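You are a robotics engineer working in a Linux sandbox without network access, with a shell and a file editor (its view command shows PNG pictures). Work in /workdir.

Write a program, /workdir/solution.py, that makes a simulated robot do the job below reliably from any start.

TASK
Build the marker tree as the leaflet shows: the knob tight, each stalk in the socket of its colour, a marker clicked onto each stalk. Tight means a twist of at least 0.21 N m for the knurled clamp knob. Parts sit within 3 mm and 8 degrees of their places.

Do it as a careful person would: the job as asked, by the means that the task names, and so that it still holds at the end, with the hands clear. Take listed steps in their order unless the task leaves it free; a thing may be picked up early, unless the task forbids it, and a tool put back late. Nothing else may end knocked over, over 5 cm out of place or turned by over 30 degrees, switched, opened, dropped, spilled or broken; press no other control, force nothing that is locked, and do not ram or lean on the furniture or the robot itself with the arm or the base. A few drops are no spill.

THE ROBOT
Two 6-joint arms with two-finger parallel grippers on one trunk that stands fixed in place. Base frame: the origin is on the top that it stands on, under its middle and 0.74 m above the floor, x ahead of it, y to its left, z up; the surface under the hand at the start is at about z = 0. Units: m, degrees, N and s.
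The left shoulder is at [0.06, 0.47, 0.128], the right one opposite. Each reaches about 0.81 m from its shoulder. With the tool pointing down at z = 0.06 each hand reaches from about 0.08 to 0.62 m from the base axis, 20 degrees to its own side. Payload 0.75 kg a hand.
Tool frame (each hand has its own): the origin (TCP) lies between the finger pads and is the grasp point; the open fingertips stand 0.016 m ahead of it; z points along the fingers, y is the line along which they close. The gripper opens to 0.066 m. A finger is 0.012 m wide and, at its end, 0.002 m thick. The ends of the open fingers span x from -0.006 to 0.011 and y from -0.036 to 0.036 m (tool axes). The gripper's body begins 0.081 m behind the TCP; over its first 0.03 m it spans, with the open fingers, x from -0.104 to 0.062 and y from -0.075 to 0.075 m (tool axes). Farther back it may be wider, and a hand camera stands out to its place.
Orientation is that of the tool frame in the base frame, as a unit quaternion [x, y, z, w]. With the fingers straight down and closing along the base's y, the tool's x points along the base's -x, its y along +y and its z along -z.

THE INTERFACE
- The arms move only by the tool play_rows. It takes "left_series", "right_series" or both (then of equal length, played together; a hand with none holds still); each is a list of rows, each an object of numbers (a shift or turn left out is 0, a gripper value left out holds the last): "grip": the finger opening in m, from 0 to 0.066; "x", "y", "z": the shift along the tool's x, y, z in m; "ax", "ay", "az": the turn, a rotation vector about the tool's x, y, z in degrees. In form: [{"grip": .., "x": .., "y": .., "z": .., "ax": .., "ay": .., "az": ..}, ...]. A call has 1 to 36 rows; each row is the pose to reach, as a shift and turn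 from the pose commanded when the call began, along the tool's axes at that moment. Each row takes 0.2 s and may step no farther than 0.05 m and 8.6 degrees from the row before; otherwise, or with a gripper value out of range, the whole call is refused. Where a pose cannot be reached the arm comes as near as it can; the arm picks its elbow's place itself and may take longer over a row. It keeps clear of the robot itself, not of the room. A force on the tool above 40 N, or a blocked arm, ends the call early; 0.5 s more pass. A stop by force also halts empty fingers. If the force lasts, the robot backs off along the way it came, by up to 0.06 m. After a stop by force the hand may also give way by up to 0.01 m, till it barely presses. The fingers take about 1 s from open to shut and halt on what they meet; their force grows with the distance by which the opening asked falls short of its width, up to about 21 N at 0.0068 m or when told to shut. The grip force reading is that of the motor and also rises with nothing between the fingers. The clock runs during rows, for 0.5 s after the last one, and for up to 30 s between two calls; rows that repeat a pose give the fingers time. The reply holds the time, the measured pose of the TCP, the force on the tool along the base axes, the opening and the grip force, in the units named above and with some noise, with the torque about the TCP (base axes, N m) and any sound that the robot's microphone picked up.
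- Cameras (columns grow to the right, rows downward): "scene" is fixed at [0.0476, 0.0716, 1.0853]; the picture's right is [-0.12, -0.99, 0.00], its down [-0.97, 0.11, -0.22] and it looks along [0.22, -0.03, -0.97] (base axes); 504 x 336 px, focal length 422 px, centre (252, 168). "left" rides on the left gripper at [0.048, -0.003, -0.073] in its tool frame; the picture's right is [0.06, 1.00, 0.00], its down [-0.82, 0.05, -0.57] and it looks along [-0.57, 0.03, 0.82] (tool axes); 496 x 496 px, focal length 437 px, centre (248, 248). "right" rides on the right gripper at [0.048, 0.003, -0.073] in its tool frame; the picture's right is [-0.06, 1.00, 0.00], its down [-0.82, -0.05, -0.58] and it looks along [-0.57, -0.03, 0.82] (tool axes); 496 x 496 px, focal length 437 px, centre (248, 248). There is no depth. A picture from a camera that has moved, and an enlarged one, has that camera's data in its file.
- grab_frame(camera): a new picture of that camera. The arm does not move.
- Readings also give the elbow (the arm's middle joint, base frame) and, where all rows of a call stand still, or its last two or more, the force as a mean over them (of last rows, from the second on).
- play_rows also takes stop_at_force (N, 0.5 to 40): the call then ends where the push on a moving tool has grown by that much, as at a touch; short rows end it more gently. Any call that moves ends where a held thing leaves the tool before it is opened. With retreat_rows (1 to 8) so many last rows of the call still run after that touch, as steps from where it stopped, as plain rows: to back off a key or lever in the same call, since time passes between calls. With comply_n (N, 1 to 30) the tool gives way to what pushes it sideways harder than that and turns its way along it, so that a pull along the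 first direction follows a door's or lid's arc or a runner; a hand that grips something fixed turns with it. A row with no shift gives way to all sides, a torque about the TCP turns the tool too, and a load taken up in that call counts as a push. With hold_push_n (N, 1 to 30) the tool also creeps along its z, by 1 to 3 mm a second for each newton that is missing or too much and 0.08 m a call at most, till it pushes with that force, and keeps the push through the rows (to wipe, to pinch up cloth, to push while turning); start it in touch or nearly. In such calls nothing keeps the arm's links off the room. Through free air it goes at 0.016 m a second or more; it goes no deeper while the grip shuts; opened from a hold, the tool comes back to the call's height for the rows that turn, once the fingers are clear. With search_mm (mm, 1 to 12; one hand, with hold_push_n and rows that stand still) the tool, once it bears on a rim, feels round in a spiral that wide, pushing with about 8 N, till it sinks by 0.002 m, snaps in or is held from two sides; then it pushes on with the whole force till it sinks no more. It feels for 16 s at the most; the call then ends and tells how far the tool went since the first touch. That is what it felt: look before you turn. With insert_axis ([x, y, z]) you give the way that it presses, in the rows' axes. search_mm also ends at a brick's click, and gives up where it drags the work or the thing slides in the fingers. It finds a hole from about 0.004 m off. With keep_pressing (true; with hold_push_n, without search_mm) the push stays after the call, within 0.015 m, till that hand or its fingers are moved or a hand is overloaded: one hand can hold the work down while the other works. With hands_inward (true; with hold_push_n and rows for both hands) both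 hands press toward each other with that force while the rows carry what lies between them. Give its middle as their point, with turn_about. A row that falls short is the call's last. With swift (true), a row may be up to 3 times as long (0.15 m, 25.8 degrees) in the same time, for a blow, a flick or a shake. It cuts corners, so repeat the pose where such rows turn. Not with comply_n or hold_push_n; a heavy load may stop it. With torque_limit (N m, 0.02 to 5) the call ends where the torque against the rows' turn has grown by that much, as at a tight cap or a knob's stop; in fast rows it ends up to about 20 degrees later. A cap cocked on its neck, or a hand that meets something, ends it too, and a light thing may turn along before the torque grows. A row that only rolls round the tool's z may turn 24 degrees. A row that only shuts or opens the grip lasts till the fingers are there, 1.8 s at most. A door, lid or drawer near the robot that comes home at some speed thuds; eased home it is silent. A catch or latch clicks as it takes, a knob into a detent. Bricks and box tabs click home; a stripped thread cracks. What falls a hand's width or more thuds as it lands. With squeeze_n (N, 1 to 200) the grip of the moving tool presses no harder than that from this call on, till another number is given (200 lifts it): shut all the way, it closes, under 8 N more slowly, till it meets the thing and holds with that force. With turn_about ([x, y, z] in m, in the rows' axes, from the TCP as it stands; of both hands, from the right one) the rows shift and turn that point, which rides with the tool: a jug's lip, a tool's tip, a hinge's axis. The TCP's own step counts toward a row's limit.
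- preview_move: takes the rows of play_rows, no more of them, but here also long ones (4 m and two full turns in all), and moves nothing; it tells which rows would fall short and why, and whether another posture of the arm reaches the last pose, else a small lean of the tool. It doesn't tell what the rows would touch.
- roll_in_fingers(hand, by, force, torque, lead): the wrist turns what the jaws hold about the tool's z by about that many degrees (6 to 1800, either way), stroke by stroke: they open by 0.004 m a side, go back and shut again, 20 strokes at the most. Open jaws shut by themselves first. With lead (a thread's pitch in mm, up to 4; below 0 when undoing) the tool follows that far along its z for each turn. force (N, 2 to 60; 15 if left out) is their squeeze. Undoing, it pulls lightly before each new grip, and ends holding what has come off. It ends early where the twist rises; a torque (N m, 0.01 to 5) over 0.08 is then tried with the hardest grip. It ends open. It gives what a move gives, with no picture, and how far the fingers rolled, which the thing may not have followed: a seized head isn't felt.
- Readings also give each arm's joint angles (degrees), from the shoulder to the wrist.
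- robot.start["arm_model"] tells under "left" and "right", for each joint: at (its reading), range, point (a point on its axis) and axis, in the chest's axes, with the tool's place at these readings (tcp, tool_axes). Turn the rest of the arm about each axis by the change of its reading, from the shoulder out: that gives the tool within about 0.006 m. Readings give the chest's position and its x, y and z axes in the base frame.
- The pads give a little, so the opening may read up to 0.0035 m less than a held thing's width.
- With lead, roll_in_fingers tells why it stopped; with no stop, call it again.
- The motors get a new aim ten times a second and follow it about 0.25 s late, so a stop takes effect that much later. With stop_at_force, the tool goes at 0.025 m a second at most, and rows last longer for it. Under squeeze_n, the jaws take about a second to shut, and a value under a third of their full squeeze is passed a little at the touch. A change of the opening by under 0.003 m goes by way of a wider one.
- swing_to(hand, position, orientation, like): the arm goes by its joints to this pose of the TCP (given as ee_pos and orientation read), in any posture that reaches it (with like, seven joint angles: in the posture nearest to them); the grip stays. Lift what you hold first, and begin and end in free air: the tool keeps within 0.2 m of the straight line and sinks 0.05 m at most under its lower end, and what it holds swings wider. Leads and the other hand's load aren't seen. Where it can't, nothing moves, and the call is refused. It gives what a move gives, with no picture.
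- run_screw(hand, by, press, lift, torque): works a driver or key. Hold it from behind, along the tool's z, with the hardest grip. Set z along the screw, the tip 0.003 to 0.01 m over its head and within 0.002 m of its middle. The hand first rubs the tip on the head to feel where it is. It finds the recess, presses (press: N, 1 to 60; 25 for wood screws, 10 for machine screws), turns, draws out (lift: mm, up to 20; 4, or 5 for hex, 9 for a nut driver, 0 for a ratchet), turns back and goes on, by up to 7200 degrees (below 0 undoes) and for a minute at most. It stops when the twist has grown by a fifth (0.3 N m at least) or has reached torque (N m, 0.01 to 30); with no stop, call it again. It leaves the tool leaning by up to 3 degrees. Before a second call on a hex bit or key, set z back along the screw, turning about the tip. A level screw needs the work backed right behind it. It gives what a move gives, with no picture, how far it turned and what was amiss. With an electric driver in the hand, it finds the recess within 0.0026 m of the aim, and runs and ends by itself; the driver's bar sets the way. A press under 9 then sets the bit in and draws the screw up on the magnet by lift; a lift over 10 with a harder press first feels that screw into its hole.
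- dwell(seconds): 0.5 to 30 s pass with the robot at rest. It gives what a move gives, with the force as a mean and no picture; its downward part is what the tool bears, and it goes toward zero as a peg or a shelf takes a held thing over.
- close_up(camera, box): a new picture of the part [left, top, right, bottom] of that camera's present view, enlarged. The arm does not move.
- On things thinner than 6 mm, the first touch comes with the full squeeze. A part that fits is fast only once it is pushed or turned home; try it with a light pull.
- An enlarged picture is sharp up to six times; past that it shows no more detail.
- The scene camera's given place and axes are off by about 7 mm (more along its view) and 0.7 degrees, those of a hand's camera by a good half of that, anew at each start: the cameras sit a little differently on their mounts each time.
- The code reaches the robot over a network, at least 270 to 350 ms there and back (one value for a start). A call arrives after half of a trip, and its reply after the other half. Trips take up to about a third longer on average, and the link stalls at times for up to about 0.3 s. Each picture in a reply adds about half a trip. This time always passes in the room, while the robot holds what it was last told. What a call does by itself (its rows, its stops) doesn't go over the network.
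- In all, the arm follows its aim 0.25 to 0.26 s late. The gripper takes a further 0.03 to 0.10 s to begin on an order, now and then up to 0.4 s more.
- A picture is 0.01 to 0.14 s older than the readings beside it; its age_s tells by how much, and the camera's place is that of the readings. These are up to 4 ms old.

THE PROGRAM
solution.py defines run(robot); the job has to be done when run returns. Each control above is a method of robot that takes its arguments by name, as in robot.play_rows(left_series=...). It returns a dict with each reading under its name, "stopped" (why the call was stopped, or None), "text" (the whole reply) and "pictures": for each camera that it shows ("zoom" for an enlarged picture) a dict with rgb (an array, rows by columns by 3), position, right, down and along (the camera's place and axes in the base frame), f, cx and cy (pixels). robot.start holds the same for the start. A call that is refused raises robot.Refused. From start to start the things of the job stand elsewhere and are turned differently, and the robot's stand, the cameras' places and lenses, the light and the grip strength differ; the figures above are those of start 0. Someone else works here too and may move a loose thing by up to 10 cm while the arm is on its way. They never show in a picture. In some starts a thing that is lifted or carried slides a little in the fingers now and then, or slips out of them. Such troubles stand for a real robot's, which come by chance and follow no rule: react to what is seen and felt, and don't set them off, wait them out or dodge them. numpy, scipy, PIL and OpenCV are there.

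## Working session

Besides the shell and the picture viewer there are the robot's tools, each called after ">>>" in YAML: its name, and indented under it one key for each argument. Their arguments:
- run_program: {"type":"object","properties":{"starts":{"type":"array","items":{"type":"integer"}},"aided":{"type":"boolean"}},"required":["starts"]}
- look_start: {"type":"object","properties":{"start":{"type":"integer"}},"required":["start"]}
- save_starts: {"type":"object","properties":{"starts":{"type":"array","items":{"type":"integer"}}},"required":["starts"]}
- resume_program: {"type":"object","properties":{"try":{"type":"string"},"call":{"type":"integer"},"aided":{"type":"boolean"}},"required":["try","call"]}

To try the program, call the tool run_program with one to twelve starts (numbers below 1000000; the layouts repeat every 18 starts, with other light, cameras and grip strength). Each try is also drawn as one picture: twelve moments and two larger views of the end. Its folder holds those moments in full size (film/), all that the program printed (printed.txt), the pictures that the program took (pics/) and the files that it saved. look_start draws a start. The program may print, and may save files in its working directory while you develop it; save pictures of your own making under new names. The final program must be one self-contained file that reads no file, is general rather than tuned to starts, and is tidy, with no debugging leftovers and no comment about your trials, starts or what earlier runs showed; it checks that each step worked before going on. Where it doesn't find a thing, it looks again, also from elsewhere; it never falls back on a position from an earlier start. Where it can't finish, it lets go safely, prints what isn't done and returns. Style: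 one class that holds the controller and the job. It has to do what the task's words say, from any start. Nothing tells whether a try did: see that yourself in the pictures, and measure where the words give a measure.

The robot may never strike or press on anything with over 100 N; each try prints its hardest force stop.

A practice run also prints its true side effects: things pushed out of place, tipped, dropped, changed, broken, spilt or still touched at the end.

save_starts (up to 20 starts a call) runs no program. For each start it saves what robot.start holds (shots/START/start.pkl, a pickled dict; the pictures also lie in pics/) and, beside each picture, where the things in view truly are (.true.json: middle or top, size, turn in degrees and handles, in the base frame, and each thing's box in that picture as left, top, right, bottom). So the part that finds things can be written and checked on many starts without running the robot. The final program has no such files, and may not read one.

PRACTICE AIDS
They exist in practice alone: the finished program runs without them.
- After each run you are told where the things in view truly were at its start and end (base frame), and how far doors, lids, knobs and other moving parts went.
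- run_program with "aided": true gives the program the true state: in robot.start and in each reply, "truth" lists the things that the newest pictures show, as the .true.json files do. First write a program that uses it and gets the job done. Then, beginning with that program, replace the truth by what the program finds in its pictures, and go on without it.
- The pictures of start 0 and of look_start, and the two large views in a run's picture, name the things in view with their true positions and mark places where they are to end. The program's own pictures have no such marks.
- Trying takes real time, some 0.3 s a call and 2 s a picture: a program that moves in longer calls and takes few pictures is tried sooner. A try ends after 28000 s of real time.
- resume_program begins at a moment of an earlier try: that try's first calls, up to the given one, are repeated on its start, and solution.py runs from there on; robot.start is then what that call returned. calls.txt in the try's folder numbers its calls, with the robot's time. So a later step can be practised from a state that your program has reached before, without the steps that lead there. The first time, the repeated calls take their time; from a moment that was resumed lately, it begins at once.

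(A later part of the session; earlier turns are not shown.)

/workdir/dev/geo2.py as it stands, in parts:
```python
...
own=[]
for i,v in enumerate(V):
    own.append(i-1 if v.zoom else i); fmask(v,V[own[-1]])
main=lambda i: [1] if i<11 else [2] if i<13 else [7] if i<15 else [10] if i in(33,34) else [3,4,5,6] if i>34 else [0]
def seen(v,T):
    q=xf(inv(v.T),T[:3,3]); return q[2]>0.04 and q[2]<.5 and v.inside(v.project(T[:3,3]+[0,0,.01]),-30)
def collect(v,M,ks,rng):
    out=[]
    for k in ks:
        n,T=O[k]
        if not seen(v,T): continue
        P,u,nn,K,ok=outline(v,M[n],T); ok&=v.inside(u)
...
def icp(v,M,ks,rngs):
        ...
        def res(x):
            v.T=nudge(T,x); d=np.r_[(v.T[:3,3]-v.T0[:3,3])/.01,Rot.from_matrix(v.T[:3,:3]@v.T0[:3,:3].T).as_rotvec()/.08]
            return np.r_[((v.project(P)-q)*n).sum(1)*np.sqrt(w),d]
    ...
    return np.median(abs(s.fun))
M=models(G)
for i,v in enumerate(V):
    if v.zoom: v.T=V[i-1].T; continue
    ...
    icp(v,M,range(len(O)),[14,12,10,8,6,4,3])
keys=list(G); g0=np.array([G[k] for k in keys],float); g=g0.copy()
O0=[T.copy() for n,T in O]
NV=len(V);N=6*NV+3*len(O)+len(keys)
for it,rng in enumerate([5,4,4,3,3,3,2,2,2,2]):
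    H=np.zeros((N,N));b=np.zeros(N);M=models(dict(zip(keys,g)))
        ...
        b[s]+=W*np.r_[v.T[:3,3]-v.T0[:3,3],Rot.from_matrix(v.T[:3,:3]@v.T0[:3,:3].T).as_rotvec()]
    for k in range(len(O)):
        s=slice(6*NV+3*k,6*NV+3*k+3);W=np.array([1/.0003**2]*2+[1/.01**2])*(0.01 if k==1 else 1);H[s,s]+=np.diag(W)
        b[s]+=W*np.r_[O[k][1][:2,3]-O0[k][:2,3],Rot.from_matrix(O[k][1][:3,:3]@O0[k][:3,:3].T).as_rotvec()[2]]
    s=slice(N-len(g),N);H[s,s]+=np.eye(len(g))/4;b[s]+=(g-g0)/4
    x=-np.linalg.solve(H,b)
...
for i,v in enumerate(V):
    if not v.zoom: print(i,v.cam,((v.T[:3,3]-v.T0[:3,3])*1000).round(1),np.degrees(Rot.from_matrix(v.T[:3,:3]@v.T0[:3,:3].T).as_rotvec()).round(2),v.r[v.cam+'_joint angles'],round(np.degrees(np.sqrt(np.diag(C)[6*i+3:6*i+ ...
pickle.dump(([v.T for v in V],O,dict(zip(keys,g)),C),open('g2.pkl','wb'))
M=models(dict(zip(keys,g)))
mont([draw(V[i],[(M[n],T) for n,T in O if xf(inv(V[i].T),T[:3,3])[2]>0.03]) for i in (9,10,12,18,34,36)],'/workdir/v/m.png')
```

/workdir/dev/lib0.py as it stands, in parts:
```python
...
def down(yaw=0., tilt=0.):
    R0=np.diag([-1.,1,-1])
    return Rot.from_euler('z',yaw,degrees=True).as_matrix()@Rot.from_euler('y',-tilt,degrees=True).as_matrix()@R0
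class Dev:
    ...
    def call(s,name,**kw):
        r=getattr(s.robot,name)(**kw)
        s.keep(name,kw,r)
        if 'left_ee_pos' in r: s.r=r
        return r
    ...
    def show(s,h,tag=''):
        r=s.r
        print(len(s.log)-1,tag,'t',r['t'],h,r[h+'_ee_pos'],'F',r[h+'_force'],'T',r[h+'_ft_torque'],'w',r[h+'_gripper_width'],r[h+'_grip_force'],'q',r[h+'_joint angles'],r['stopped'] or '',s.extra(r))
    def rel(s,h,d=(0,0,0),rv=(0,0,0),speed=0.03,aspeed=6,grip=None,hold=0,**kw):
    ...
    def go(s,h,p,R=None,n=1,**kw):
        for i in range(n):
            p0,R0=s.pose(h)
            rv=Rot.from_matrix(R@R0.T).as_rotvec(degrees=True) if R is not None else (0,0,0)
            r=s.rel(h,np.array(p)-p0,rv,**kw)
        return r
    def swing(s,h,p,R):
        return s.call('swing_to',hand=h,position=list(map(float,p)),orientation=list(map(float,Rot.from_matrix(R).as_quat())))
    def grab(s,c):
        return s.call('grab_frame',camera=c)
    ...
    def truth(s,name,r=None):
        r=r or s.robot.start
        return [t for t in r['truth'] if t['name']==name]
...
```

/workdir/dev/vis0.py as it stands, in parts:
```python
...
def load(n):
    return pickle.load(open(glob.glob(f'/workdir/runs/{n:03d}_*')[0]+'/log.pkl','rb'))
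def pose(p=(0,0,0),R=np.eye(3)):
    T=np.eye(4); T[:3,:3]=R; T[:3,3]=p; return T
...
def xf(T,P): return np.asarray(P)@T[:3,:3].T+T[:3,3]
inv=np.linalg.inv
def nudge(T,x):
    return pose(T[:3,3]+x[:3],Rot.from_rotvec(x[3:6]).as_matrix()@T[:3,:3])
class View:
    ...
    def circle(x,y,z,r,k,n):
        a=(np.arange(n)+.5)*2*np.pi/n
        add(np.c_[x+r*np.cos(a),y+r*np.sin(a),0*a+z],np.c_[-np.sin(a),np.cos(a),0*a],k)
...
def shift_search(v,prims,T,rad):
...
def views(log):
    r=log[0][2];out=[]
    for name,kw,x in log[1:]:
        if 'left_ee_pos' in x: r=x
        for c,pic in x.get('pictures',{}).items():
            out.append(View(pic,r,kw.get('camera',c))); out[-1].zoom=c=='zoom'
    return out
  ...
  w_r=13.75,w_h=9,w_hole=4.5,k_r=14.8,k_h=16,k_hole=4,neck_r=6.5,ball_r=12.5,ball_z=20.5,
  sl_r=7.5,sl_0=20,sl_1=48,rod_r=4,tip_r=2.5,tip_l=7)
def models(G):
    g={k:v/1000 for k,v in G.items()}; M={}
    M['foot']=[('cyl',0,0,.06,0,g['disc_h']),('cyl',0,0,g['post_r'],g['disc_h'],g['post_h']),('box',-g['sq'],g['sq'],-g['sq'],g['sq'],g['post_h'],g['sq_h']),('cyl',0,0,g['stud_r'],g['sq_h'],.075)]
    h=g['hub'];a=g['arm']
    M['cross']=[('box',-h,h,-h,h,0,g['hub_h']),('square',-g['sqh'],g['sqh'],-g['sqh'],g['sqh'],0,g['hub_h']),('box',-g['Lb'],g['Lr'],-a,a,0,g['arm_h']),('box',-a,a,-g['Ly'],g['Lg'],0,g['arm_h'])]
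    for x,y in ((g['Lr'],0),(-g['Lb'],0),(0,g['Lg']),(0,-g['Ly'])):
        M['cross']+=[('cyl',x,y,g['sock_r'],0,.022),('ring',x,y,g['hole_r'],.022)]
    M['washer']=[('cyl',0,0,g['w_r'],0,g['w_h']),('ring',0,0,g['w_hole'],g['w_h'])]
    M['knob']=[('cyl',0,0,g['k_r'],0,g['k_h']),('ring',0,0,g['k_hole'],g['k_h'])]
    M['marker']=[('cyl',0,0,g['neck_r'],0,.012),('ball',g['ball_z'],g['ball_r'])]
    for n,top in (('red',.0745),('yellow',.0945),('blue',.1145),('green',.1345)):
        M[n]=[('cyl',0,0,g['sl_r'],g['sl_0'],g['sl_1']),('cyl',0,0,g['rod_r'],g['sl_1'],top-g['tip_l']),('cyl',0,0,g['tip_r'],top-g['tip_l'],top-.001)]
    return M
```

View /workdir/v/m.png

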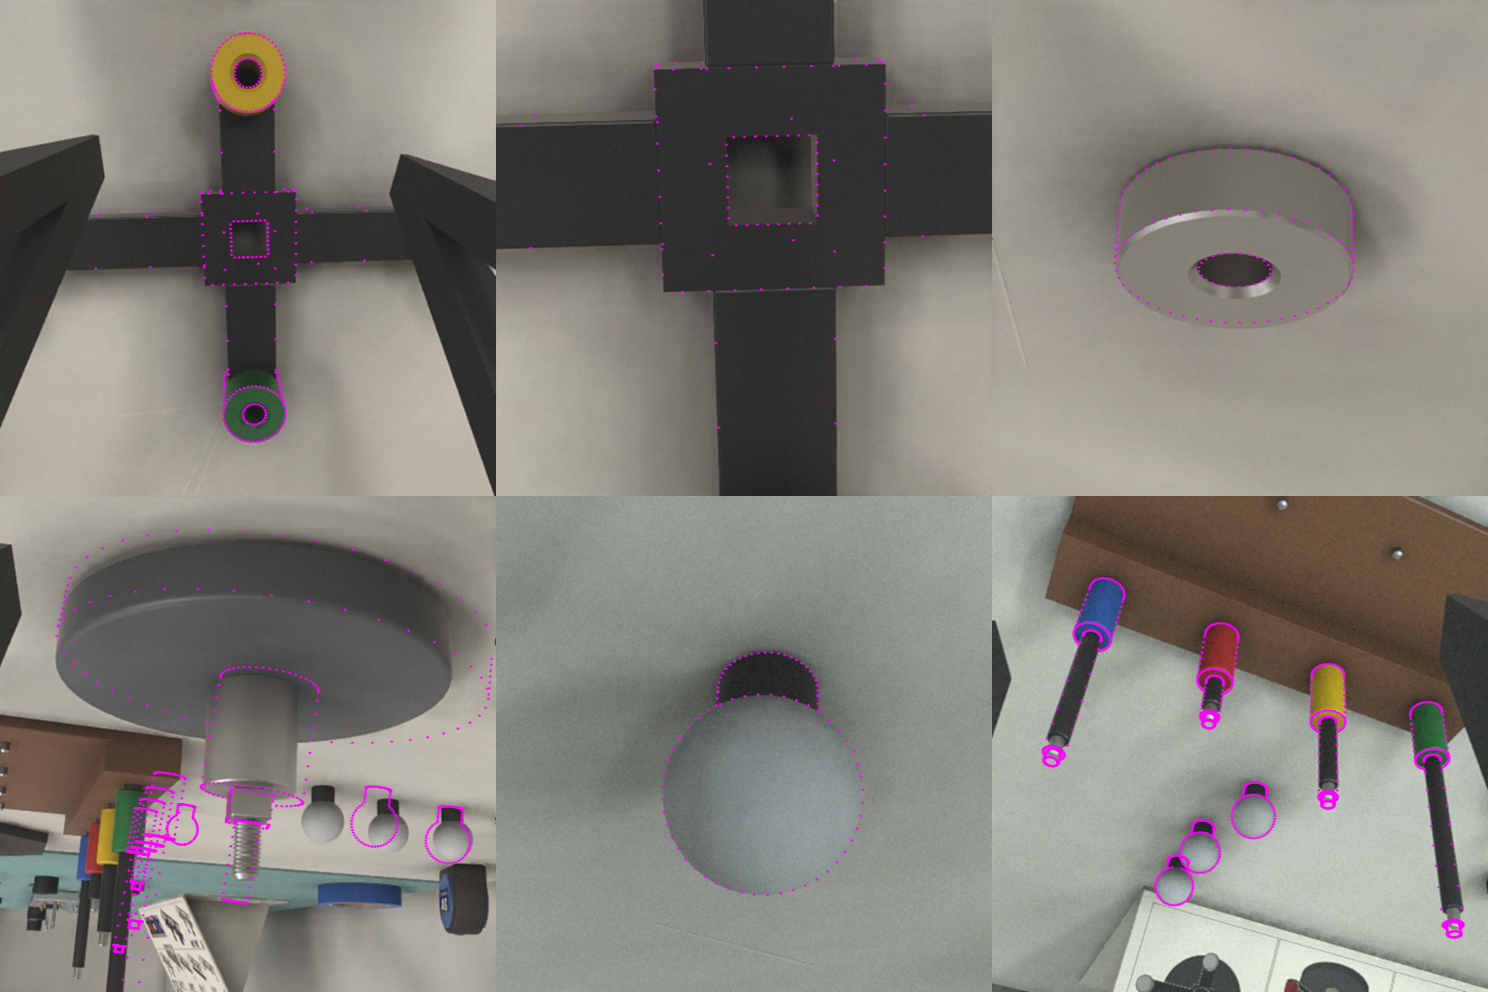

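```bash
cd /workdir; cat >> dev/vis0.py <<'EOF'
def rot(ax,a):
    K=np.array([[0,-ax[2],ax[1]],[ax[2],0,-ax[0]],[-ax[1],ax[0],0]]);return np.eye(3)+np.sin(a)*K+(1-np.cos(a))*K@K
def chain(h,q):
    s=1 if h=='left' else -1
    axes=[(0,0,-s),(0,1,0),(0,1,0),(0,0,-s),(0,1,0),(0,0,-s)]
    links=[(.06,.47*s,.128),(0,0,0),(.06,0,.3),(0,0,.2),(0,0,.1),(0,0,.105)]
    R=np.eye(3);p=np.zeros(3);Ps=[];As=[]
    for ax,l,a in zip(axes,links,q):
        p=p+R@l;Ps.append(p);As.append(R@ax);R=R@rot(ax,a)
    return pose(p+R@[0,0,.095],R),np.array(Ps),np.array(As)
def joints(r,h): return np.radians(np.delete(r[h+'_joint angles'],2))
def gravity(h,q):
    T,P,A=chain(h,q)
    coms=[(1,(P[1]+P[2])/2,.8),(2,P[2]*.4+P[3]*.6,.32),(3,(P[3]+P[4])/2,.41),(4,(P[4]+P[5])/2,.12),(5,xf(T,[0,0,-.1]),.55)]
    return np.array([sum(A[j]@np.cross(c-P[j],[0,0,-9.81*m]) for k,c,m in coms if k>=j) for j in range(6)])
EOF
cat > dev/kin1.py <<'EOF'
from vis0 import *
log=load(4);V=views(log)
Ts,O,G,C=pickle.load(open('g2.pkl','rb'))
for v in V[::6]:
    h=v.cam;T=chain(h,joints(v.r,h))[0];Tr=pose(v.r[h+'_ee_pos'],Rot.from_quat(v.r[h+'_orientation']).as_matrix())
    D=inv(T)@Tr;print(D[:3,3]*1000,Rot.from_matrix(D[:3,:3]).as_rotvec(degrees=True),(inv(Tr)@v.T0)[:3,3],gravity(h,joints(v.r,h)).round(2))
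for h,ids in (('left',[13,15,16,19,20,21,22,23,24]),('right',[25,26,27,28,29,30,31,32,33,35])):
  for use in (0,1):
    def res(x,show=False):
        out=[]
        for i in ids:
            v=V[i];q=joints(v.r,h);T=chain(h,q)[0];tau=gravity(h,q)
            Tc=chain(h,q+x[:6]+use*x[12:18]*tau)[0]@nudge(inv(T)@v.T0,x[6:12])
            e=np.r_[Tc[:3,3]-Ts[i][:3,3],Rot.from_matrix(Tc[:3,:3]@Ts[i][:3,:3].T).as_rotvec()]
            if show: print('   ',i,(e[:3]*1000).round(1),np.degrees(e[3:]).round(2))
            S=C[6*i:6*i+6,6*i:6*i+6]+np.diag([.0003**2]*3+[.002**2]*3)
            out+=list(np.linalg.solve(np.linalg.cholesky(S),e))
        return np.r_[out,x[:6]/.05,x[6:9]/.003,x[9:12]/.005,x[12:]/.02]
    s=least_squares(res,np.zeros(18),x_scale=.01,loss='soft_l1');x=s.x
    print(h,use,round(s.cost,1),np.degrees(x[:6]).round(2),(x[6:9]*1000).round(1),np.degrees(x[9:12]).round(2),np.degrees(x[12:]).round(2))
  res(x,True)
EOF
cd dev; python3 kin1.py
```

```text
[ 0.3992  0.1625 -0.2876] [-0.0509 -0.0911 -0.226 ] [ 0.0489 -0.0018 -0.0721] [ 0.    1.89  3.03  0.   -0.21  0.  ]
[ 0.0212 -0.1832  0.271 ] [-0.01   -0.0871 -0.026 ] [ 0.049  -0.0017 -0.0719] [ 0.    2.61  3.05  0.   -0.31  0.  ]
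[ 0.4716  0.0936 -0.5037] [-0.0258 -0.0811  0.0352] [ 0.0494 -0.0028 -0.0732] [0.   2.44 2.57 0.   0.24 0.  ]
[ 0.3233 -0.1232 -0.4535] [-0.0779 -0.1382 -0.0447] [ 0.0489 -0.0034 -0.0737] [ 0.    2.72  2.76 -0.    0.38 -0.  ]
[ 0.2362  0.2262 -0.5535] [ 0.0108 -0.1413 -0.0457] [ 0.0494 -0.0035 -0.0726] [ 0.    3.75  3.33  0.   -0.02 -0.  ]
[-0.2958 -0.298   0.0049] [-0.0118 -0.0966  0.0241] [ 0.0458  0.0028 -0.0706] [ 0.    7.47  3.27 -0.   -0.02 -0.  ]
[ 0.1911 -0.4326 -0.2149] [0.035 0.013 0.157] [ 0.0456  0.003  -0.0704] [ 0.    1.81  3.35  0.1  -0.    0.  ]
left 0 105.6 [-0.29  0.75 -1.69 -1.02  2.5  -0.34] [-2.4  0.3  2.9] [-0.18 -0.14  0.  ] [0. 0. 0. 0. 0. 0.]
left 1 98.8 [-0.36  1.41 -0.81 -0.97  2.94 -0.41] [-1.9 -0.1  4.8] [-0.25 -0.22  0.  ] [ 0.   -0.11 -0.4   0.03  1.15  0.  ]
    13 [-1.1  0.6  1.6] [ 1.22 -0.36  0.38]
    15 [ 0.1 -1.8  0.2] [ 0.18 -0.04  0.07]
    16 [11.2  2.3 -4.8] [-0.75 -0.2  -3.08]
    19 [-0.5 -1.9 -0.3] [ 0.2  -0.12  0.02]
    20 [ 0.2 -1.1  1. ] [0.24 0.09 0.26]
    21 [-0.5  0.8  0.7] [-0.17 -0.04 -0.01]
    22 [ 2.7  2.2 -2.2] [-0.47  0.59 -0.1 ]
    23 [-1.9  2.1 -1.1] [-0.27 -0.14  0.1 ]
    24 [-0.8 -0.1 -0.9] [-0.12 -0.09  0.01]
right 0 166.5 [ 0.67  0.69  0.12 -3.    1.25 -4.86] [ 7.   3.3 -9.5] [ 0.6  -0.21 -0.04] [0. 0. 0. 0. 0. 0.]
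right 1 159.0 [ 0.65  0.96 -4.22 -2.96  1.08 -4.86] [ 7.1  3.3 -9.9] [ 0.62 -0.3  -0.04] [ 0.   -0.04  1.37 -1.33 -1.59  0.  ]
    25 [-1.9 -1.  -1.8] [ 0.1  -0.29  0.01]
    26 [-2.2 -0.3  1.4] [ 0.19 -0.07  0.1 ]
    27 [4.3 3.9 1.2] [-0.44 -0.38  2.78]
    28 [-0.3  0.4  0.1] [-0.19 -0.03 -0.05]
    29 [-4.2 -2.9  1.5] [ 0.38 -0.5  -0.27]
    30 [ 0.3 -1.6  1. ] [ 0.2   0.12 -0.19]
    31 [-0.1 -0.9 -0.2] [ 0.17 -0.08 -0.04]
    32 [ 0.3 -0.2 -1.3] [ 0.06  0.   -0.05]
    33 [  1.8 -11.8   2. ] [-0.63  0.33  6.04]
    35 [-0.1  0.7  4.3] [-0.05  0.34 -0.03]
```

```bash
cd /workdir; cat > dev/kin2.py <<'EOF'
from vis0 import *
log=load(4);V=views(log)
print([ {k:v for k,v in x.items() if k not in('pictures','truth')} for n,kw,x in log if n in('grab_frame','close_up')][9:11])
for h in ('left','right'):
    W=[v for v in V if v.cam==h and not v.zoom]
    Tr=[pose(v.r[h+'_ee_pos'],Rot.from_quat(v.r[h+'_orientation']).as_matrix()) for v in W]
    A=np.vstack([np.c_[T[:3,:3],np.eye(3)] for T in Tr]);b=np.concatenate([v.T0[:3,3]-T[:3,3] for v,T in zip(W,Tr)])
    x=np.linalg.lstsq(A,b,rcond=None)[0];print(h,x*1000,np.std(A@x-b)*1000)
    x=np.linalg.lstsq(A[:,:3],b,rcond=None)[0];print(h,x*1000,np.std(A[:,:3]@x-b)*1000)
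    R0=Rot.from_matrix([T[:3,:3].T@v.T0[:3,:3] for v,T in zip(W,Tr)]);m=R0.mean()
    print((m.inv()*R0).as_rotvec(degrees=True).std(0),m.as_matrix().T)
    for v,T in list(zip(W,Tr))[:10]: print((inv(T)@v.T0)[:3,3]*1000)
import pickle
for s in range(18):
    r=pickle.load(open(f'../shots/{s}/start.pkl','rb'));o=[]
    for h in ('left','right'):
        v=View(r['pictures'][h]);T=pose(r[h+'_ee_pos'],Rot.from_quat(r[h+'_orientation']).as_matrix());D=inv(T)@v.T0
        o+=[(D[:3,3]*1000).round(1),Rot.from_matrix(D[:3,:3]).as_euler('ZXZ',degrees=True).round(1),v.f]
    print(s,*o,r['left_ee_pos'],r['right_ee_pos'],r['pictures']['scene']['position'])
EOF
cd dev; python3 kin2.py
```

```text
[{'stopped': None, 'text': 'taken', 'taken': ''}, {'stopped': None, 'text': '2.43 times; it has an f, cx and cy of its own', '2.43 times; it has an f, cx and cy of its own': ''}]
left [ 47.6857  -2.8239 -72.7585  -1.0875   1.3494  -0.2222] 0.1518673060582398
left [ 48.6529  -2.7302 -72.5281] 0.8400621187129289
[0.0637 0.0433 0.0504] [[ 0.0616  0.9981 -0.0001]
 [-0.8169  0.0504 -0.5746]
 [-0.5735  0.0355  0.8184]]
[ 48.8519  -1.8068 -72.058 ]
[ 49.1494  -1.9311 -72.1921]
[ 48.2004  -1.1307 -72.6189]
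[ 49.3955  -2.9435 -72.276 ]
[ 46.7147  -1.3903 -73.1178]
[ 48.323  -4.139 -72.272]
[ 48.9643  -1.6548 -71.8888]
[ 45.8506  -2.8146 -72.3785]
[ 48.9936  -1.8448 -72.2941]
[ 48.931   -1.9782 -72.1124]
right [ 45.967    2.7954 -70.4182   0.2651  -0.0229   0.2047] 0.15730076816339894
right [ 45.8885   2.6234 -70.6129] 0.18907435773812778
[0.0569 0.0506 0.0391] [[-0.0579  0.9983 -0.0002]
 [-0.8164 -0.0475 -0.5755]
 [-0.5746 -0.0331  0.8178]]
[ 45.924    2.318  -70.6033]
[ 45.7299   2.8474 -70.8141]
[ 46.3162   2.583  -70.6416]
[ 45.8892   2.5246 -70.7435]
[ 46.1895   2.712  -70.6535]
[ 45.8032   2.7631 -70.5663]
[ 45.7613   2.3941 -70.5614]
[ 46.0145   2.6343 -70.4463]
[ 45.5953   2.4623 -70.8292]
[ 45.662    2.9954 -70.2694]
0 [ 46.   -1.5 -72.7] [-93.3  35.1 179.8] 436.8 [ 47.9   2.5 -73.1] [-86.3  35.1 179.7] 436.8 [0.3945, 0.4698, 0.2022] [0.2794, -0.3546, 0.3093] [0.0476 0.0716 1.0853]
1 [ 48.8  -3.3 -72.8] [-93.2  35.1 179.8] 436.8 [ 47.7   3.2 -73.1] [-86.3  35.1 179.8] 436.8 [0.2879, -0.004, 0.2145] [0.3334, -0.2525, 0.2779] [ 0.1072 -0.1453  1.0185]
2 [ 47.1  -4.4 -72.3] [-93.4  35.1 179.9] 436.8 [ 47.8   3.  -73. ] [-86.4  35.1 179.9] 436.8 [0.3949, 0.4686, 0.2319] [0.3187, -0.3163, 0.24] [0.0492 0.1101 1.1038]
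3 [ 46.4  -2.5 -72.4] [-93.3  35.1 179.9] 436.8 [ 47.8   3.  -73.1] [-86.5  35.1 179.9] 436.8 [0.3942, 0.4689, 0.2018] [0.2903, -0.3565, 0.3379] [-0.0207  0.0413  1.0894]
4 [ 49.3  -2.6 -72.3] [ -93.5   35.1 -180. ] 436.8 [ 47.3   3.1 -72.8] [ -86.6   35.1 -179.9] 436.8 [0.3495, 0.044, 0.2147] [0.3315, -0.2546, 0.268] [-0.1744  0.3403  1.3271]
5 [ 49.3  -4.1 -72.7] [ -93.4   34.9 -179.8] 436.8 [ 47.8   3.4 -73.2] [-86.5  35.  180. ] 436.8 [0.3955, 0.4716, 0.2518] [0.3511, -0.3668, 0.2584] [-0.5269  0.7741  0.9357]
6 [ 48.1  -4.5 -72.6] [ -93.5   35.1 -179.9] 436.8 [ 48.    3.1 -73.3] [ -86.7   35.1 -179.9] 436.8 [0.287, 0.0099, 0.2149] [0.4165, -0.4142, 0.2504] [0.0083 0.7563 1.1446]
7 [ 46.7  -1.5 -72.5] [-93.3  35.2 179.9] 436.8 [ 47.9   2.5 -73.3] [ -86.7   35.2 -179.8] 436.8 [0.3513, 0.0303, 0.2136] [0.2997, -0.3657, 0.2609] [-0.513 -0.793  0.844]
8 [ 46.5  -2.8 -72.8] [-93.3  35.1 180. ] 436.8 [ 48.1   2.8 -73. ] [-86.6  35.1 180. ] 436.8 [0.3944, 0.4682, 0.2019] [0.2789, -0.3129, 0.34] [-0.1061  0.064   1.0547]
9 [ 46.7  -3.1 -72.7] [ -93.7   35.  -179.8] 436.8 [ 48.3   3.1 -72.9] [ -86.8   35.  -179.8] 436.8 [0.3319, 0.1209, 0.2437] [0.321, -0.1459, 0.2169] [-0.1498  0.4515  0.8733]
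10 [ 47.8  -4.5 -72.3] [ -93.5   35.1 -179.8] 436.8 [ 47.8   2.9 -73. ] [ -86.7   35.1 -179.9] 436.8 [0.3502, 0.0395, 0.2149] [0.293, -0.1997, 0.3123] [-0.0101 -0.1139  0.9718]
11 [ 46.   -2.2 -72.3] [-93.4  35.1 180. ] 436.8 [ 47.9   2.8 -72.9] [-86.6  35.1 180. ] 436.8 [0.338, 0.1, 0.2158] [0.3134, -0.1635, 0.2602] [-0.0512  0.2004  0.9771]
12 [ 46.3  -3.3 -72.4] [ -93.4   35.1 -180. ] 436.8 [ 47.8   2.7 -73. ] [-86.6  35.1 180. ] 436.8 [0.3433, 0.0802, 0.2158] [0.3472, -0.2318, 0.2179] [-0.0197 -0.3255  0.8821]
13 [ 49.2  -1.6 -72.3] [ -93.6   35.2 -179.9] 436.8 [ 45.5   2.4 -70.6] [ -86.8   35.1 -179.9] 436.8 [0.3964, 0.4686, 0.2777] [0.2906, -0.3003, 0.2853] [-0.0466  0.1589  1.0701]
14 [ 46.6  -1.4 -72.1] [ -93.4   35.1 -180. ] 436.8 [ 47.7   3.  -73.1] [-86.3  35.1 179.8] 436.8 [0.3958, 0.4687, 0.2674] [0.2702, -0.3557, 0.2736] [0.004  0.1981 1.1234]
15 [ 48.   -4.7 -72.5] [ -93.5   35.  -179.8] 436.8 [ 48.5   3.1 -73.1] [ -86.5   35.1 -180. ] 436.8 [0.2871, 0.0039, 0.2144] [0.418, -0.3185, 0.2169] [0.0628 0.1378 1.0528]
16 [ 48.6  -1.8 -72.6] [-93.2  35.1 179.9] 436.8 [ 47.6   2.7 -73.4] [ -86.5   35.2 -180. ] 436.8 [0.3455, 0.0663, 0.2149] [0.2903, -0.2024, 0.2928] [ 0.0287 -0.1744  0.9457]
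17 [ 48.9  -1.8 -72.2] [-93.3  35.1 179.9] 436.8 [ 47.4   2.8 -73.2] [-86.4  35.1 179.8] 436.8 [0.3947, 0.4711, 0.2021] [0.2881, -0.3041, 0.3417] [0.0861 0.1348 1.0831]
```

```bash
cd /workdir/dev; python3 - <<'EOF'
import re
s=open('vis0.py').read()
s=s.replace("sl_r=7.5,sl_0=20,sl_1=48,rod_r=4,tip_r=2.5,tip_l=7)","sl_r=7.3,sl_0=20,sl_1=50,rod_r=3.6,tip_r=2.4,tip_l=6,top=74,stud_h=75,sock_h=22,ch=1,disc_r=60)\nG.update(post_h=46,Lr=85,Lb=72,Lg=60,Ly=52,k_h=14,w_h=8,w_r=14,ball_z=19.5,sq_h=55,stud_r=3.8)")
s=s.replace("g['sq_h'],.075)","g['sq_h'],g['stud_h'])").replace("('cyl',0,0,.06,","('cyl',0,0,g['disc_r'],")
s=s.replace("g['sock_r'],0,.022),('ring',x,y,g['hole_r'],.022)","g['sock_r'],0,g['sock_h']),('ring',x,y,g['hole_r'],g['sock_h'])")
s=s.replace("(('red',.0745),('yellow',.0945),('blue',.1145),('green',.1345)):","(('red',0),('yellow',.02),('blue',.04),('green',.06)):\n        top+=g['top']").replace("top-.001)","top)")
open('vis0.py','w').write(s)
s=open('geo2.py').read()
a=s.index("M=models(G)\nfor i,v"); b=s.index("keys=list(G)")
s=s[:a]+'''Ts,O,_,_=pickle.load(open('g2.pkl','rb'))
O[1][1]=pose([0.248,0.407,0],O[1][1][:3,:3])@pose([-.0065,-.004,0])
K={'left':np.r_[np.radians([-0.29,0.75,-1.69,-1.02,2.5,-0.34]),-.0024,.0003,.0029,-.003,-.002,0,np.zeros(6)],'right':np.r_[np.radians([0.67,0.69,0.12,-3.,1.25,-4.86]),.007,.0033,-.0095,.01,-.004,0,np.zeros(6)]}
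def kin(v,x):
    h=v.cam;q=joints(v.r,h);T=chain(h,q)[0];tau=gravity(h,q)
    Tr=pose(v.r[h+'_ee_pos'],Rot.from_quat(v.r[h+'_orientation']).as_matrix())
    off=np.array([-1.09,1.35,-.22] if h=='left' else [.27,0,.2])/1000
    return chain(h,q+x[:6]+x[12:18]*tau)[0]@nudge(inv(T)@pose(-off)@v.T0,x[6:12])
M=models(G)
for i,v in enumerate(V):
    if v.zoom: v.T=V[i-1].T; continue
    v.T0=v.T0; v.T=kin(v,K[v.cam]); T0=v.T0; v.T0=v.T.copy()
    k=main(i)[0]
    if i<35:
        sh,sc=shift_search(v,M[O[k][0]],O[k][1],24); v.T=v.T@pose(R=Rot.from_rotvec([sh[1]/v.f,-sh[0]/v.f,0]).as_matrix())
    else: v.T=Ts[i]
    icp(v,M,range(len(O)),[6,5,4,3]); v.T0=T0
'''+s[b:]
s=s.replace("(v.T[:3,3]-v.T0[:3,3])/.01,Rot.from_matrix(v.T[:3,:3]@v.T0[:3,:3].T).as_rotvec()/.08","(v.T[:3,3]-v.T0[:3,3])/.002,Rot.from_matrix(v.T[:3,:3]@v.T0[:3,:3].T).as_rotvec()/.006")
s=s.replace("N=6*NV+3*len(O)+len(keys)","N=6*NV+3*len(O)+len(keys)+36;NK=N-36")
a=s.index("    for i,v in enumerate(V):\n        s=slice(6*i"); b=s.index("    for k in range(len(O)):\n        s=slice")
s=s[:a]+'''    E={}
    for i,v in enumerate(V):
        if v.zoom: H[6*i:6*i+6,6*i:6*i+6]+=np.eye(6); continue
        def e(x):
            T=kin(v,x); return np.r_[v.T[:3,3]-T[:3,3],Rot.from_matrix(v.T[:3,:3]@T[:3,:3].T).as_rotvec()]
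        x=K[v.cam];r=e(x);E[i]=r;J=np.zeros((6,N));J[:,6*i:6*i+6]=np.eye(6)
        for j in range(18): J[:,NK+18*(v.cam=='right')+j]=(e(x+np.eye(18)[j]*1e-5)-r)/1e-5
        W=np.r_[[1/.0005**2]*3,[1/.002**2]*3];H+=J.T@(J*W[:,None]);b+=J.T@(W*r)
    W=np.tile(1/np.r_[[.05]*6,[.004]*3,[.007]*3,[.02]*6]**2,2);H[NK:,NK:]+=np.diag(W);b[NK:]+=W*np.r_[K['left'],K['right']]
'''+s[b:]
s=s.replace("s=slice(N-len(g),N)","s=slice(NK-len(g),NK)").replace("    g+=x[s]","    g+=x[s];K['left']+=x[NK:NK+18];K['right']+=x[NK+18:]").replace("*(0.01 if k==1 else 1)","*np.array([.3,.3,.1] if k==1 else [1,1,1])")
s=s.replace("((v.T[:3,3]-v.T0[:3,3])*1000).round(1),np.degrees(Rot.from_matrix(v.T[:3,:3]@v.T0[:3,:3].T).as_rotvec()).round(2),v.r[v.cam+'_joint angles']","(E[i][:3]*1000).round(1),np.degrees(E[i][3:]).round(2)")
s=s.replace("open('g2.pkl','wb'))","open('g3.pkl','wb'))\nfor h,x in K.items(): print(h,np.degrees(x[:6]).round(2),(x[6:9]*1000).round(1),np.degrees(x[9:12]).round(2),np.degrees(x[12:]).round(2))").replace("(9,10,12,18,34,36)","(14,18,26)")
s=s.replace("[5,4,4,3,3,3,2,2,2,2]","[4,4,4,3,3,3,3,2,2,2,2,2,2,2]")
open('geo3.py','w').write(s)
EOF
time python3 geo3.py
```

```text
0.3260713811488056 {'disc_h': 16.35, 'post_r': 14.09, 'post_h': 48.73, 'sq': 5.69, 'sq_h': 57.72, 'stud_r': 3.33, 'hub': 16.08, 'hub_h': 9.27, 'arm': 8.83, 'arm_h': 9.44, 'sock_r': 10.9, 'hole_r': 3.99, 'Lr': 85.33, 'Lb': 72.23, 'Lg': 60.16, 'Ly': 52.12, 'sqh': 6.3, 'w_r': 14.11, 'w_h': 7.85, 'w_hole': 4.17, 'k_r': 14.62, 'k_h': 15.28, 'k_hole': 4.17, 'neck_r': 6.68, 'ball_r': 12.47, 'ball_z': 19.83, 'sl_r': 7.25, 'sl_0': 22.47, 'sl_1': 51.45, 'rod_r': 3.5, 'tip_r': 2.42, 'tip_l': 2.0, 'top': 74.33, 'stud_h': 75.11, 'sock_h': 20.93, 'ch': 1.0, 'disc_r': 59.53}
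0 left [ 0.1 -0.   0.2] [ 0.05 -0.03 -0.02] 0.13
1 left [ 0.4 -0.1 -0.4] [ 0.01  0.01 -0.  ] 0.12
2 left [-0.  -0.1 -0.1] [-0.01  0.03 -0.02] 0.14
3 left [ 0.3 -0.2 -0.2] [ 0.03 -0.06  0.01] 0.12
4 left [-0.  -0.1 -0.2] [-0.07  0.01 -0.01] 0.14
5 left [ 0.  -0.2 -0. ] [-0.06 -0.11  0.05] 0.12
6 left [0.2 0.2 1. ] [ 0.05 -0.06 -0.04] 0.13
7 left [ 0.2 -0.3  0.2] [-0.04 -0.   -0.01] 0.14
8 left [ 0.3 -0.3 -0.4] [ 0.02  0.   -0.01] 0.13
9 left [ 0.3 -0.4 -0.2] [-0.03 -0.04  0.01] 0.16
11 left [-0.5 -0.4 -0.3] [-0.01  0.03 -0.07] 0.19
13 left [-0.2 -0.4 -0.4] [-0.07  0.13 -0.03] 0.1
15 left [0.2 0.4 0.1] [ 0.05 -0.01 -0.  ] 0.08
16 left [0.3 0.4 0.2] [-0.03  0.1   0.  ] 0.07
17 left [-1.1  0.  -0.8] [-0.25  0.35 -0.25] 0.05
19 left [0.6 0.3 0.3] [ 0.15 -0.01 -0.  ] 0.09
20 left [0.2 0.3 0.1] [-0.01  0.   -0.09] 0.1
21 left [0.8 0.1 0.2] [0.1  0.03 0.01] 0.1
22 left [ 0.1  0.  -0.1] [-0.05  0.05 -0.03] 0.14
23 left [0.5 0.  0.1] [ 0.07 -0.11 -0.02] 0.1
24 left [0.3 0.4 0. ] [ 0.04 -0.03  0.01] 0.09
25 right [-0.1  0.3  0.5] [-0.04 -0.03 -0.  ] 0.07
26 right [ 0.7 -1.2 -0. ] [-0.11  0.01 -0.11] 0.09
27 right [0.3 0.5 0.7] [-0.    0.09 -0.07] 0.1
28 right [-0.1  0.1  0. ] [ 0.02 -0.02  0.03] 0.09
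29 right [0.7 0.2 0.5] [-0.01 -0.08 -0.03] 0.15
30 right [-0.3  0.7 -0.2] [-0.04 -0.1   0.19] 0.1
31 right [-0.4 -0.  -0.3] [-0.12  0.05  0.08] 0.11
32 right [-0.3  0.3  0.6] [ 0.   -0.    0.07] 0.09
33 right [ 0.8  1.3 -0.7] [ 0.18 -0.09 -0.17] 0.12
35 right [ 0.6 -0.4 -1.2] [-0.09 -0.03  0.01] 0.06
left [-0.13  0.97 -0.94 -1.    1.85 -0.07] [-3.2 -0.1 -2.1] [-0.1   0.06 -0.  ] [ 0.   -0.06  0.02 -0.08 -0.17  0.  ]
right [ 0.58  1.   -5.91 -2.91  1.67 -4.98] [ 6.5  2.1 -8.1] [ 0.47 -0.17 -0.11] [ 0.   -0.05  1.67 -0.9  -0.7   0.  ]
real	0m27.780s
user	0m42.115s
sys	0m0.526s
```

View /workdir/v/m.png

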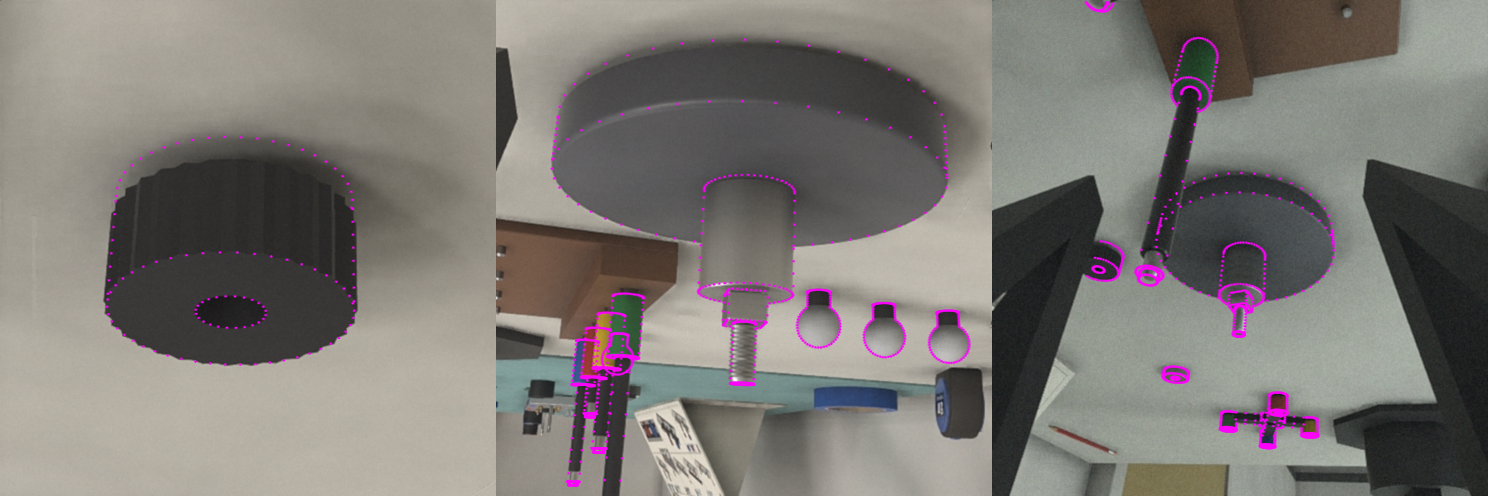

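```bash
cd /workdir; cat >> dev/lib0.py <<'EOF'
def rot(ax,a):
    K=np.array([[0,-ax[2],ax[1]],[ax[2],0,-ax[0]],[-ax[1],ax[0],0]]);return np.eye(3)+np.sin(a)*K+(1-np.cos(a))*K@K
def pose(p=(0,0,0),R=np.eye(3)):
    T=np.eye(4); T[:3,:3]=R; T[:3,3]=p; return T
def row(A,B):
    D=np.linalg.inv(A)@B
    return dict(zip(('x','y','z','ax','ay','az'),map(float,np.r_[D[:3,3],Rot.from_matrix(D[:3,:3]).as_rotvec(degrees=True)])))
EOF
cat > dev/e3.py <<'EOF'
def job(d):
    cmd={'left':pose([0.28,0.06,0.16],down(-62)),'right':pose([0.40,-0.30,0.17],down(27,20))}
    base=dict(cmd)
    for h in ('right','left'): d.swing(h,cmd[h][:3,3],cmd[h][:3,:3])
    rec=[]
    rng=np.random.default_rng(0)
    seq=[]
    for ax in range(3):
        for a in list(range(2,11,2))+list(range(9,-11,-1))[::1]+[-6,-3,0]:
            if a>=0 or a%2==0 or ax==0: seq.append(np.eye(3)[ax]*a*0.001)
    for v in seq:
        kw={}
        for h in cmd:
            T=base[h].copy(); T[:3,3]+=rot((0,0,1),np.radians(-62 if h=='left' else 27))@v
            kw[h+'_series']=[row(cmd[h],T)]; cmd[h]=T
        r=d.call('play_rows',**kw); rec.append((dict(cmd),r))
    for i in range(4):
        r=d.call('dwell',seconds=1); rec.append((dict(cmd),r))
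    pickle.dump(rec,open('rec.pkl','wb'))
    h='left'
    d.swing(h,[0.199,0.024,0.13],down(-72))
    d.go(h,[0.199-.004,0.024+0.001,0.05],down(-72),n=2); d.show(h); d.grab(h)
    d.rel(h,grip=0.0,hold=5); d.show(h); d.grab(h)
    d.rel(h,rv=(0,0,20),aspeed=3,hold=3); d.show(h,'twist'); r=d.grab(h); print(d.truth('marker foot',r))
    d.rel(h,(0,0,0.04),speed=0.005,hold=3); d.show(h,'lift'); r=d.grab(h); print(d.truth('marker foot',r))
    d.rel(h,(0.0,0.08,0.0),speed=0.01,hold=3); d.show(h,'carry')
    d.rel(h,(0,0,-0.04),speed=0.005,hold=3); d.show(h,'down')
    d.rel(h,grip=0.066,hold=3); d.rel(h,(0,0,0.1))
EOF
cat dev/lib0.py dev/e3.py > solution.py
```

```text
(no output)
```

>>> run_program:
  starts: [13]
  aided: true

```text
start 13: the program ran to its end; ended at 108 s after 92 calls; force stops 0; side effects: none; picture: runs/005_start13/film.png
truly, at the start (base frame, m): marker foot middle [0.199, 0.024, 0.038], turned 9.0 degrees; marker cross middle [0.248, 0.407, 0.011], turned -105.0 degrees; thick washer middle [0.329, 0.25, 0.005], turned 51.0 degrees; marker stalk middle [0.185, -0.224, 0.04], turned -91.0 degrees; marker stalk middle [0.185, -0.12, 0.07], turned -91.0 degrees; marker stalk middle [0.184, -0.276, 0.06], turned -91.0 degrees; marker stalk middle [0.185, -0.172, 0.05], turned -91.0 degrees; knurled clamp knob middle [0.309, 0.027, 0.008], turned 166.0 degrees; reflecting marker middle [0.302, -0.159, 0.016], turned -165.0 degrees; reflecting marker middle [0.4, -0.174, 0.016], turned 39.0 degrees; reflecting marker middle [0.22, -0.377, 0.016], turned -174.0 degrees; reflecting marker middle [0.353, -0.173, 0.016], turned -92.0 degrees; marker rack middle [0.152, -0.198, 0.01], turned -91.0 degrees; pencil middle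 [0.595, 0.525, 0.004], turned -78.0 degrees; tape measure middle [0.575, -0.425, 0.033], turned -70.0 degrees
truly, at the end (base frame, m): marker foot middle [0.2, 0.104, 0.038], turned 12.0 degrees; marker cross middle [0.248, 0.407, 0.011], turned -105.0 degrees; thick washer middle [0.329, 0.25, 0.005], turned 51.0 degrees; marker stalk middle [0.185, -0.224, 0.04], turned -91.0 degrees; marker stalk middle [0.185, -0.12, 0.07], turned -91.0 degrees; marker stalk middle [0.184, -0.276, 0.06], turned -91.0 degrees; marker stalk middle [0.185, -0.172, 0.05], turned -91.0 degrees; knurled clamp knob middle [0.309, 0.027, 0.008], turned 166.0 degrees; reflecting marker middle [0.302, -0.159, 0.016], turned -165.0 degrees; reflecting marker middle [0.4, -0.174, 0.016], turned 39.0 degrees; reflecting marker middle [0.22, -0.377, 0.016], turned -174.0 degrees; reflecting marker middle [0.353, -0.173, 0.016], turned -92.0 degrees; tape measure middle [0.575, -0.425, 0.033], turned -70.0 degrees; marker rack middle [0.152, -0.198, 0.01], turned -91.0 degrees; leaflet middle [0.541, 0.022, 0.133], turned -92.0 degrees; masking tape middle [0.585, -0.68, 0.013], turned -90.0 degrees
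81  t 87.5 left [0.1976, 0.0256, 0.0479] F [1.2, -0.7, 1.9] T [0.12, -0.02, -0.11] w 0.0661 0.0 q [72.8, 27.1, 0.0, 86.5, 0.0, 66.3, 1.4]  
83  t 90.6 left [0.1926, 0.0246, 0.0477] F [0.8, -4.1, 5.6] T [0.22, 0.05, -0.14] w 0.027 33.4 q [73.4, 27.1, 0.0, 86.6, 0.0, 66.3, 1.6]  
85 twist t 93.8 left [0.1889, 0.0274, 0.0479] F [-2.1, 2.0, 7.9] T [0.04, 0.24, -0.37] w 0.0247 32.5 q [73.6, 27.0, 0.0, 86.8, 0.3, 67.0, 21.1]  
[{'name': 'marker foot', 'centre': [0.199, 0.024, 0.038], 'size': [0.12, 0.12, 0.076], 'yaw': 9.0, 'tilt': 0, 'foot_top_z': [0.0, 0.076]}]
87 lift t 97.3 left [0.1877, 0.0357, 0.0572] F [-1.8, 1.5, -18.7] T [-0.06, 0.11, -0.04] w 0.0243 33.0 q [73.6, 27.0, 0.0, 84.9, 0.1, 72.3, 21.8]  
[{'name': 'marker foot', 'centre': [0.198, 0.033, 0.047], 'size': [0.12, 0.12, 0.076], 'yaw': 11.0, 'tilt': 4, 'foot_top_z': [0.005, 0.09]}]
89 carry t 101.0 left [0.1878, 0.1113, 0.0591] F [3.5, -10.4, -17.6] T [0.08, 0.14, 0.11] w 0.0239 33.0 q [70.4, 14.1, 0.0, 105.0, 0.1, 64.4, 19.2]  
90 down t 104.2 left [0.1891, 0.1083, 0.0488] F [-5.0, 9.2, 20.0] T [0.36, 0.01, 0.09] w 0.0239 33.0 q [70.3, 14.3, 0.0, 107.0, 0.1, 59.9, 19.1]
```

```bash
cd /workdir/dev; cat >> vis0.py <<'EOF'
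def jac(h,q):
    T,P,A=chain(h,q); return np.vstack([np.cross(A,T[:3,3]-P).T,A.T])
def err(A,B): return np.r_[A[:3,3]-B[:3,3],Rot.from_matrix(A[:3,:3]@B[:3,:3].T).as_rotvec()]
def ik(h,T,q):
    for i in range(20): q=q+np.linalg.solve(jac(h,q),err(T,chain(h,q)[0]))
    return q
def qbest(r,h):
    q0=joints(r,h);T=pose(r[h+'_ee_pos'],Rot.from_quat(r[h+'_orientation']).as_matrix());J=jac(h,q0)
    W=np.r_[[1/.0001]*3,[1/.001]*3]
    A=np.vstack([J*W[:,None],np.eye(6)/.0007]);b=np.r_[err(T,chain(h,q0)[0])*W,np.zeros(6)]
    return q0+np.linalg.lstsq(A,b,rcond=None)[0]
def plot(series,fn,w=1500,h=130):
    im=np.full((h*len(series),w,3),255,np.uint8)
    for k,(name,ys) in enumerate(series):
        ys=np.array(ys,float);lo,hi=ys.min(),ys.max()+1e-9
        for y,c in zip(ys,[(0,0,255),(255,0,0),(0,150,0),(0,0,0)]):
            pts=np.c_[np.linspace(5,w-5,len(y)),h*k+h-8-(y-lo)/(hi-lo)*(h-20)].astype(np.int32)
            cv2.polylines(im,[pts],False,c,1,cv2.LINE_AA)
            for p in pts: cv2.circle(im,tuple(map(int,p)),2,c,-1)
        cv2.putText(im,f'{name} {lo:.2f}..{hi:.2f}',(3,h*k+12),0,.45,(0,0,0)); im[h*k+h-1]=180
    return im
EOF
cat > fr1.py <<'EOF'
from vis0 import *
rec=pickle.load(open(glob.glob('/workdir/runs/005*')[0]+'/rec.pkl','rb'))
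ims=[]
for h in ('left','right'):
    Q=np.array([qbest(r,h) for c,r in rec]);C=np.array([ik(h,c[h],q) for (c,r),q in zip(rec,Q)])
    tau=np.array([jac(h,q).T@np.r_[r[h+'_force'],r[h+'_ft_torque']] for (c,r),q in zip(rec,Q)])
    for j in range(6):
        e=(Q-C)[:,j];a=np.polyfit(e,tau[:,j],1);print(h,j,'kp',a.round(2),'res',np.std(np.polyval(a,e)-tau[:,j]).round(3),'band',np.degrees([e.min(),e.max()]).round(2),'g',gravity(h,Q[0])[j].round(2))
    ims.append(plot([(f'{h}{j}',np.degrees([C[:,j],Q[:,j]])) for j in range(6)],0,w=750,h=150))
cv2.imwrite('../v/m.png',np.hstack(ims))
log=load(5)
EOF
python3 fr1.py
```

```text
left 0 kp [29.76 -0.01] res 0.199 band [-0.35  0.46] g 0.0
left 1 kp [-15.51   0.28] res 0.552 band [0.46 2.3 ] g 6.35
left 2 kp [218.84  -1.29] res 0.803 band [-0.53  1.19] g 3.32
left 3 kp [-27.97   0.05] res 0.114 band [-0.12  0.03] g -0.0
left 4 kp [-248.87    0.96] res 0.919 band [-0.14  0.58] g -0.02
left 5 kp [11.85  0.01] res 0.044 band [-0.32  0.54] g 0.0
right 0 kp [34.71 -0.04] res 0.182 band [-0.33  0.6 ] g 0.0
right 1 kp [-8.89  0.28] res 0.532 band [0.26 1.56] g 3.88
right 2 kp [196.    -1.11] res 0.502 band [-0.39  1.11] g 3.43
right 3 kp [-31.5   -0.07] res 0.11 band [-0.51 -0.06] g -0.0
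right 4 kp [-231.15    0.62] res 0.737 band [-0.18  0.38] g 0.19
right 5 kp [10.24 -0.03] res 0.029 band [-0.28  0.78] g -0.0
```

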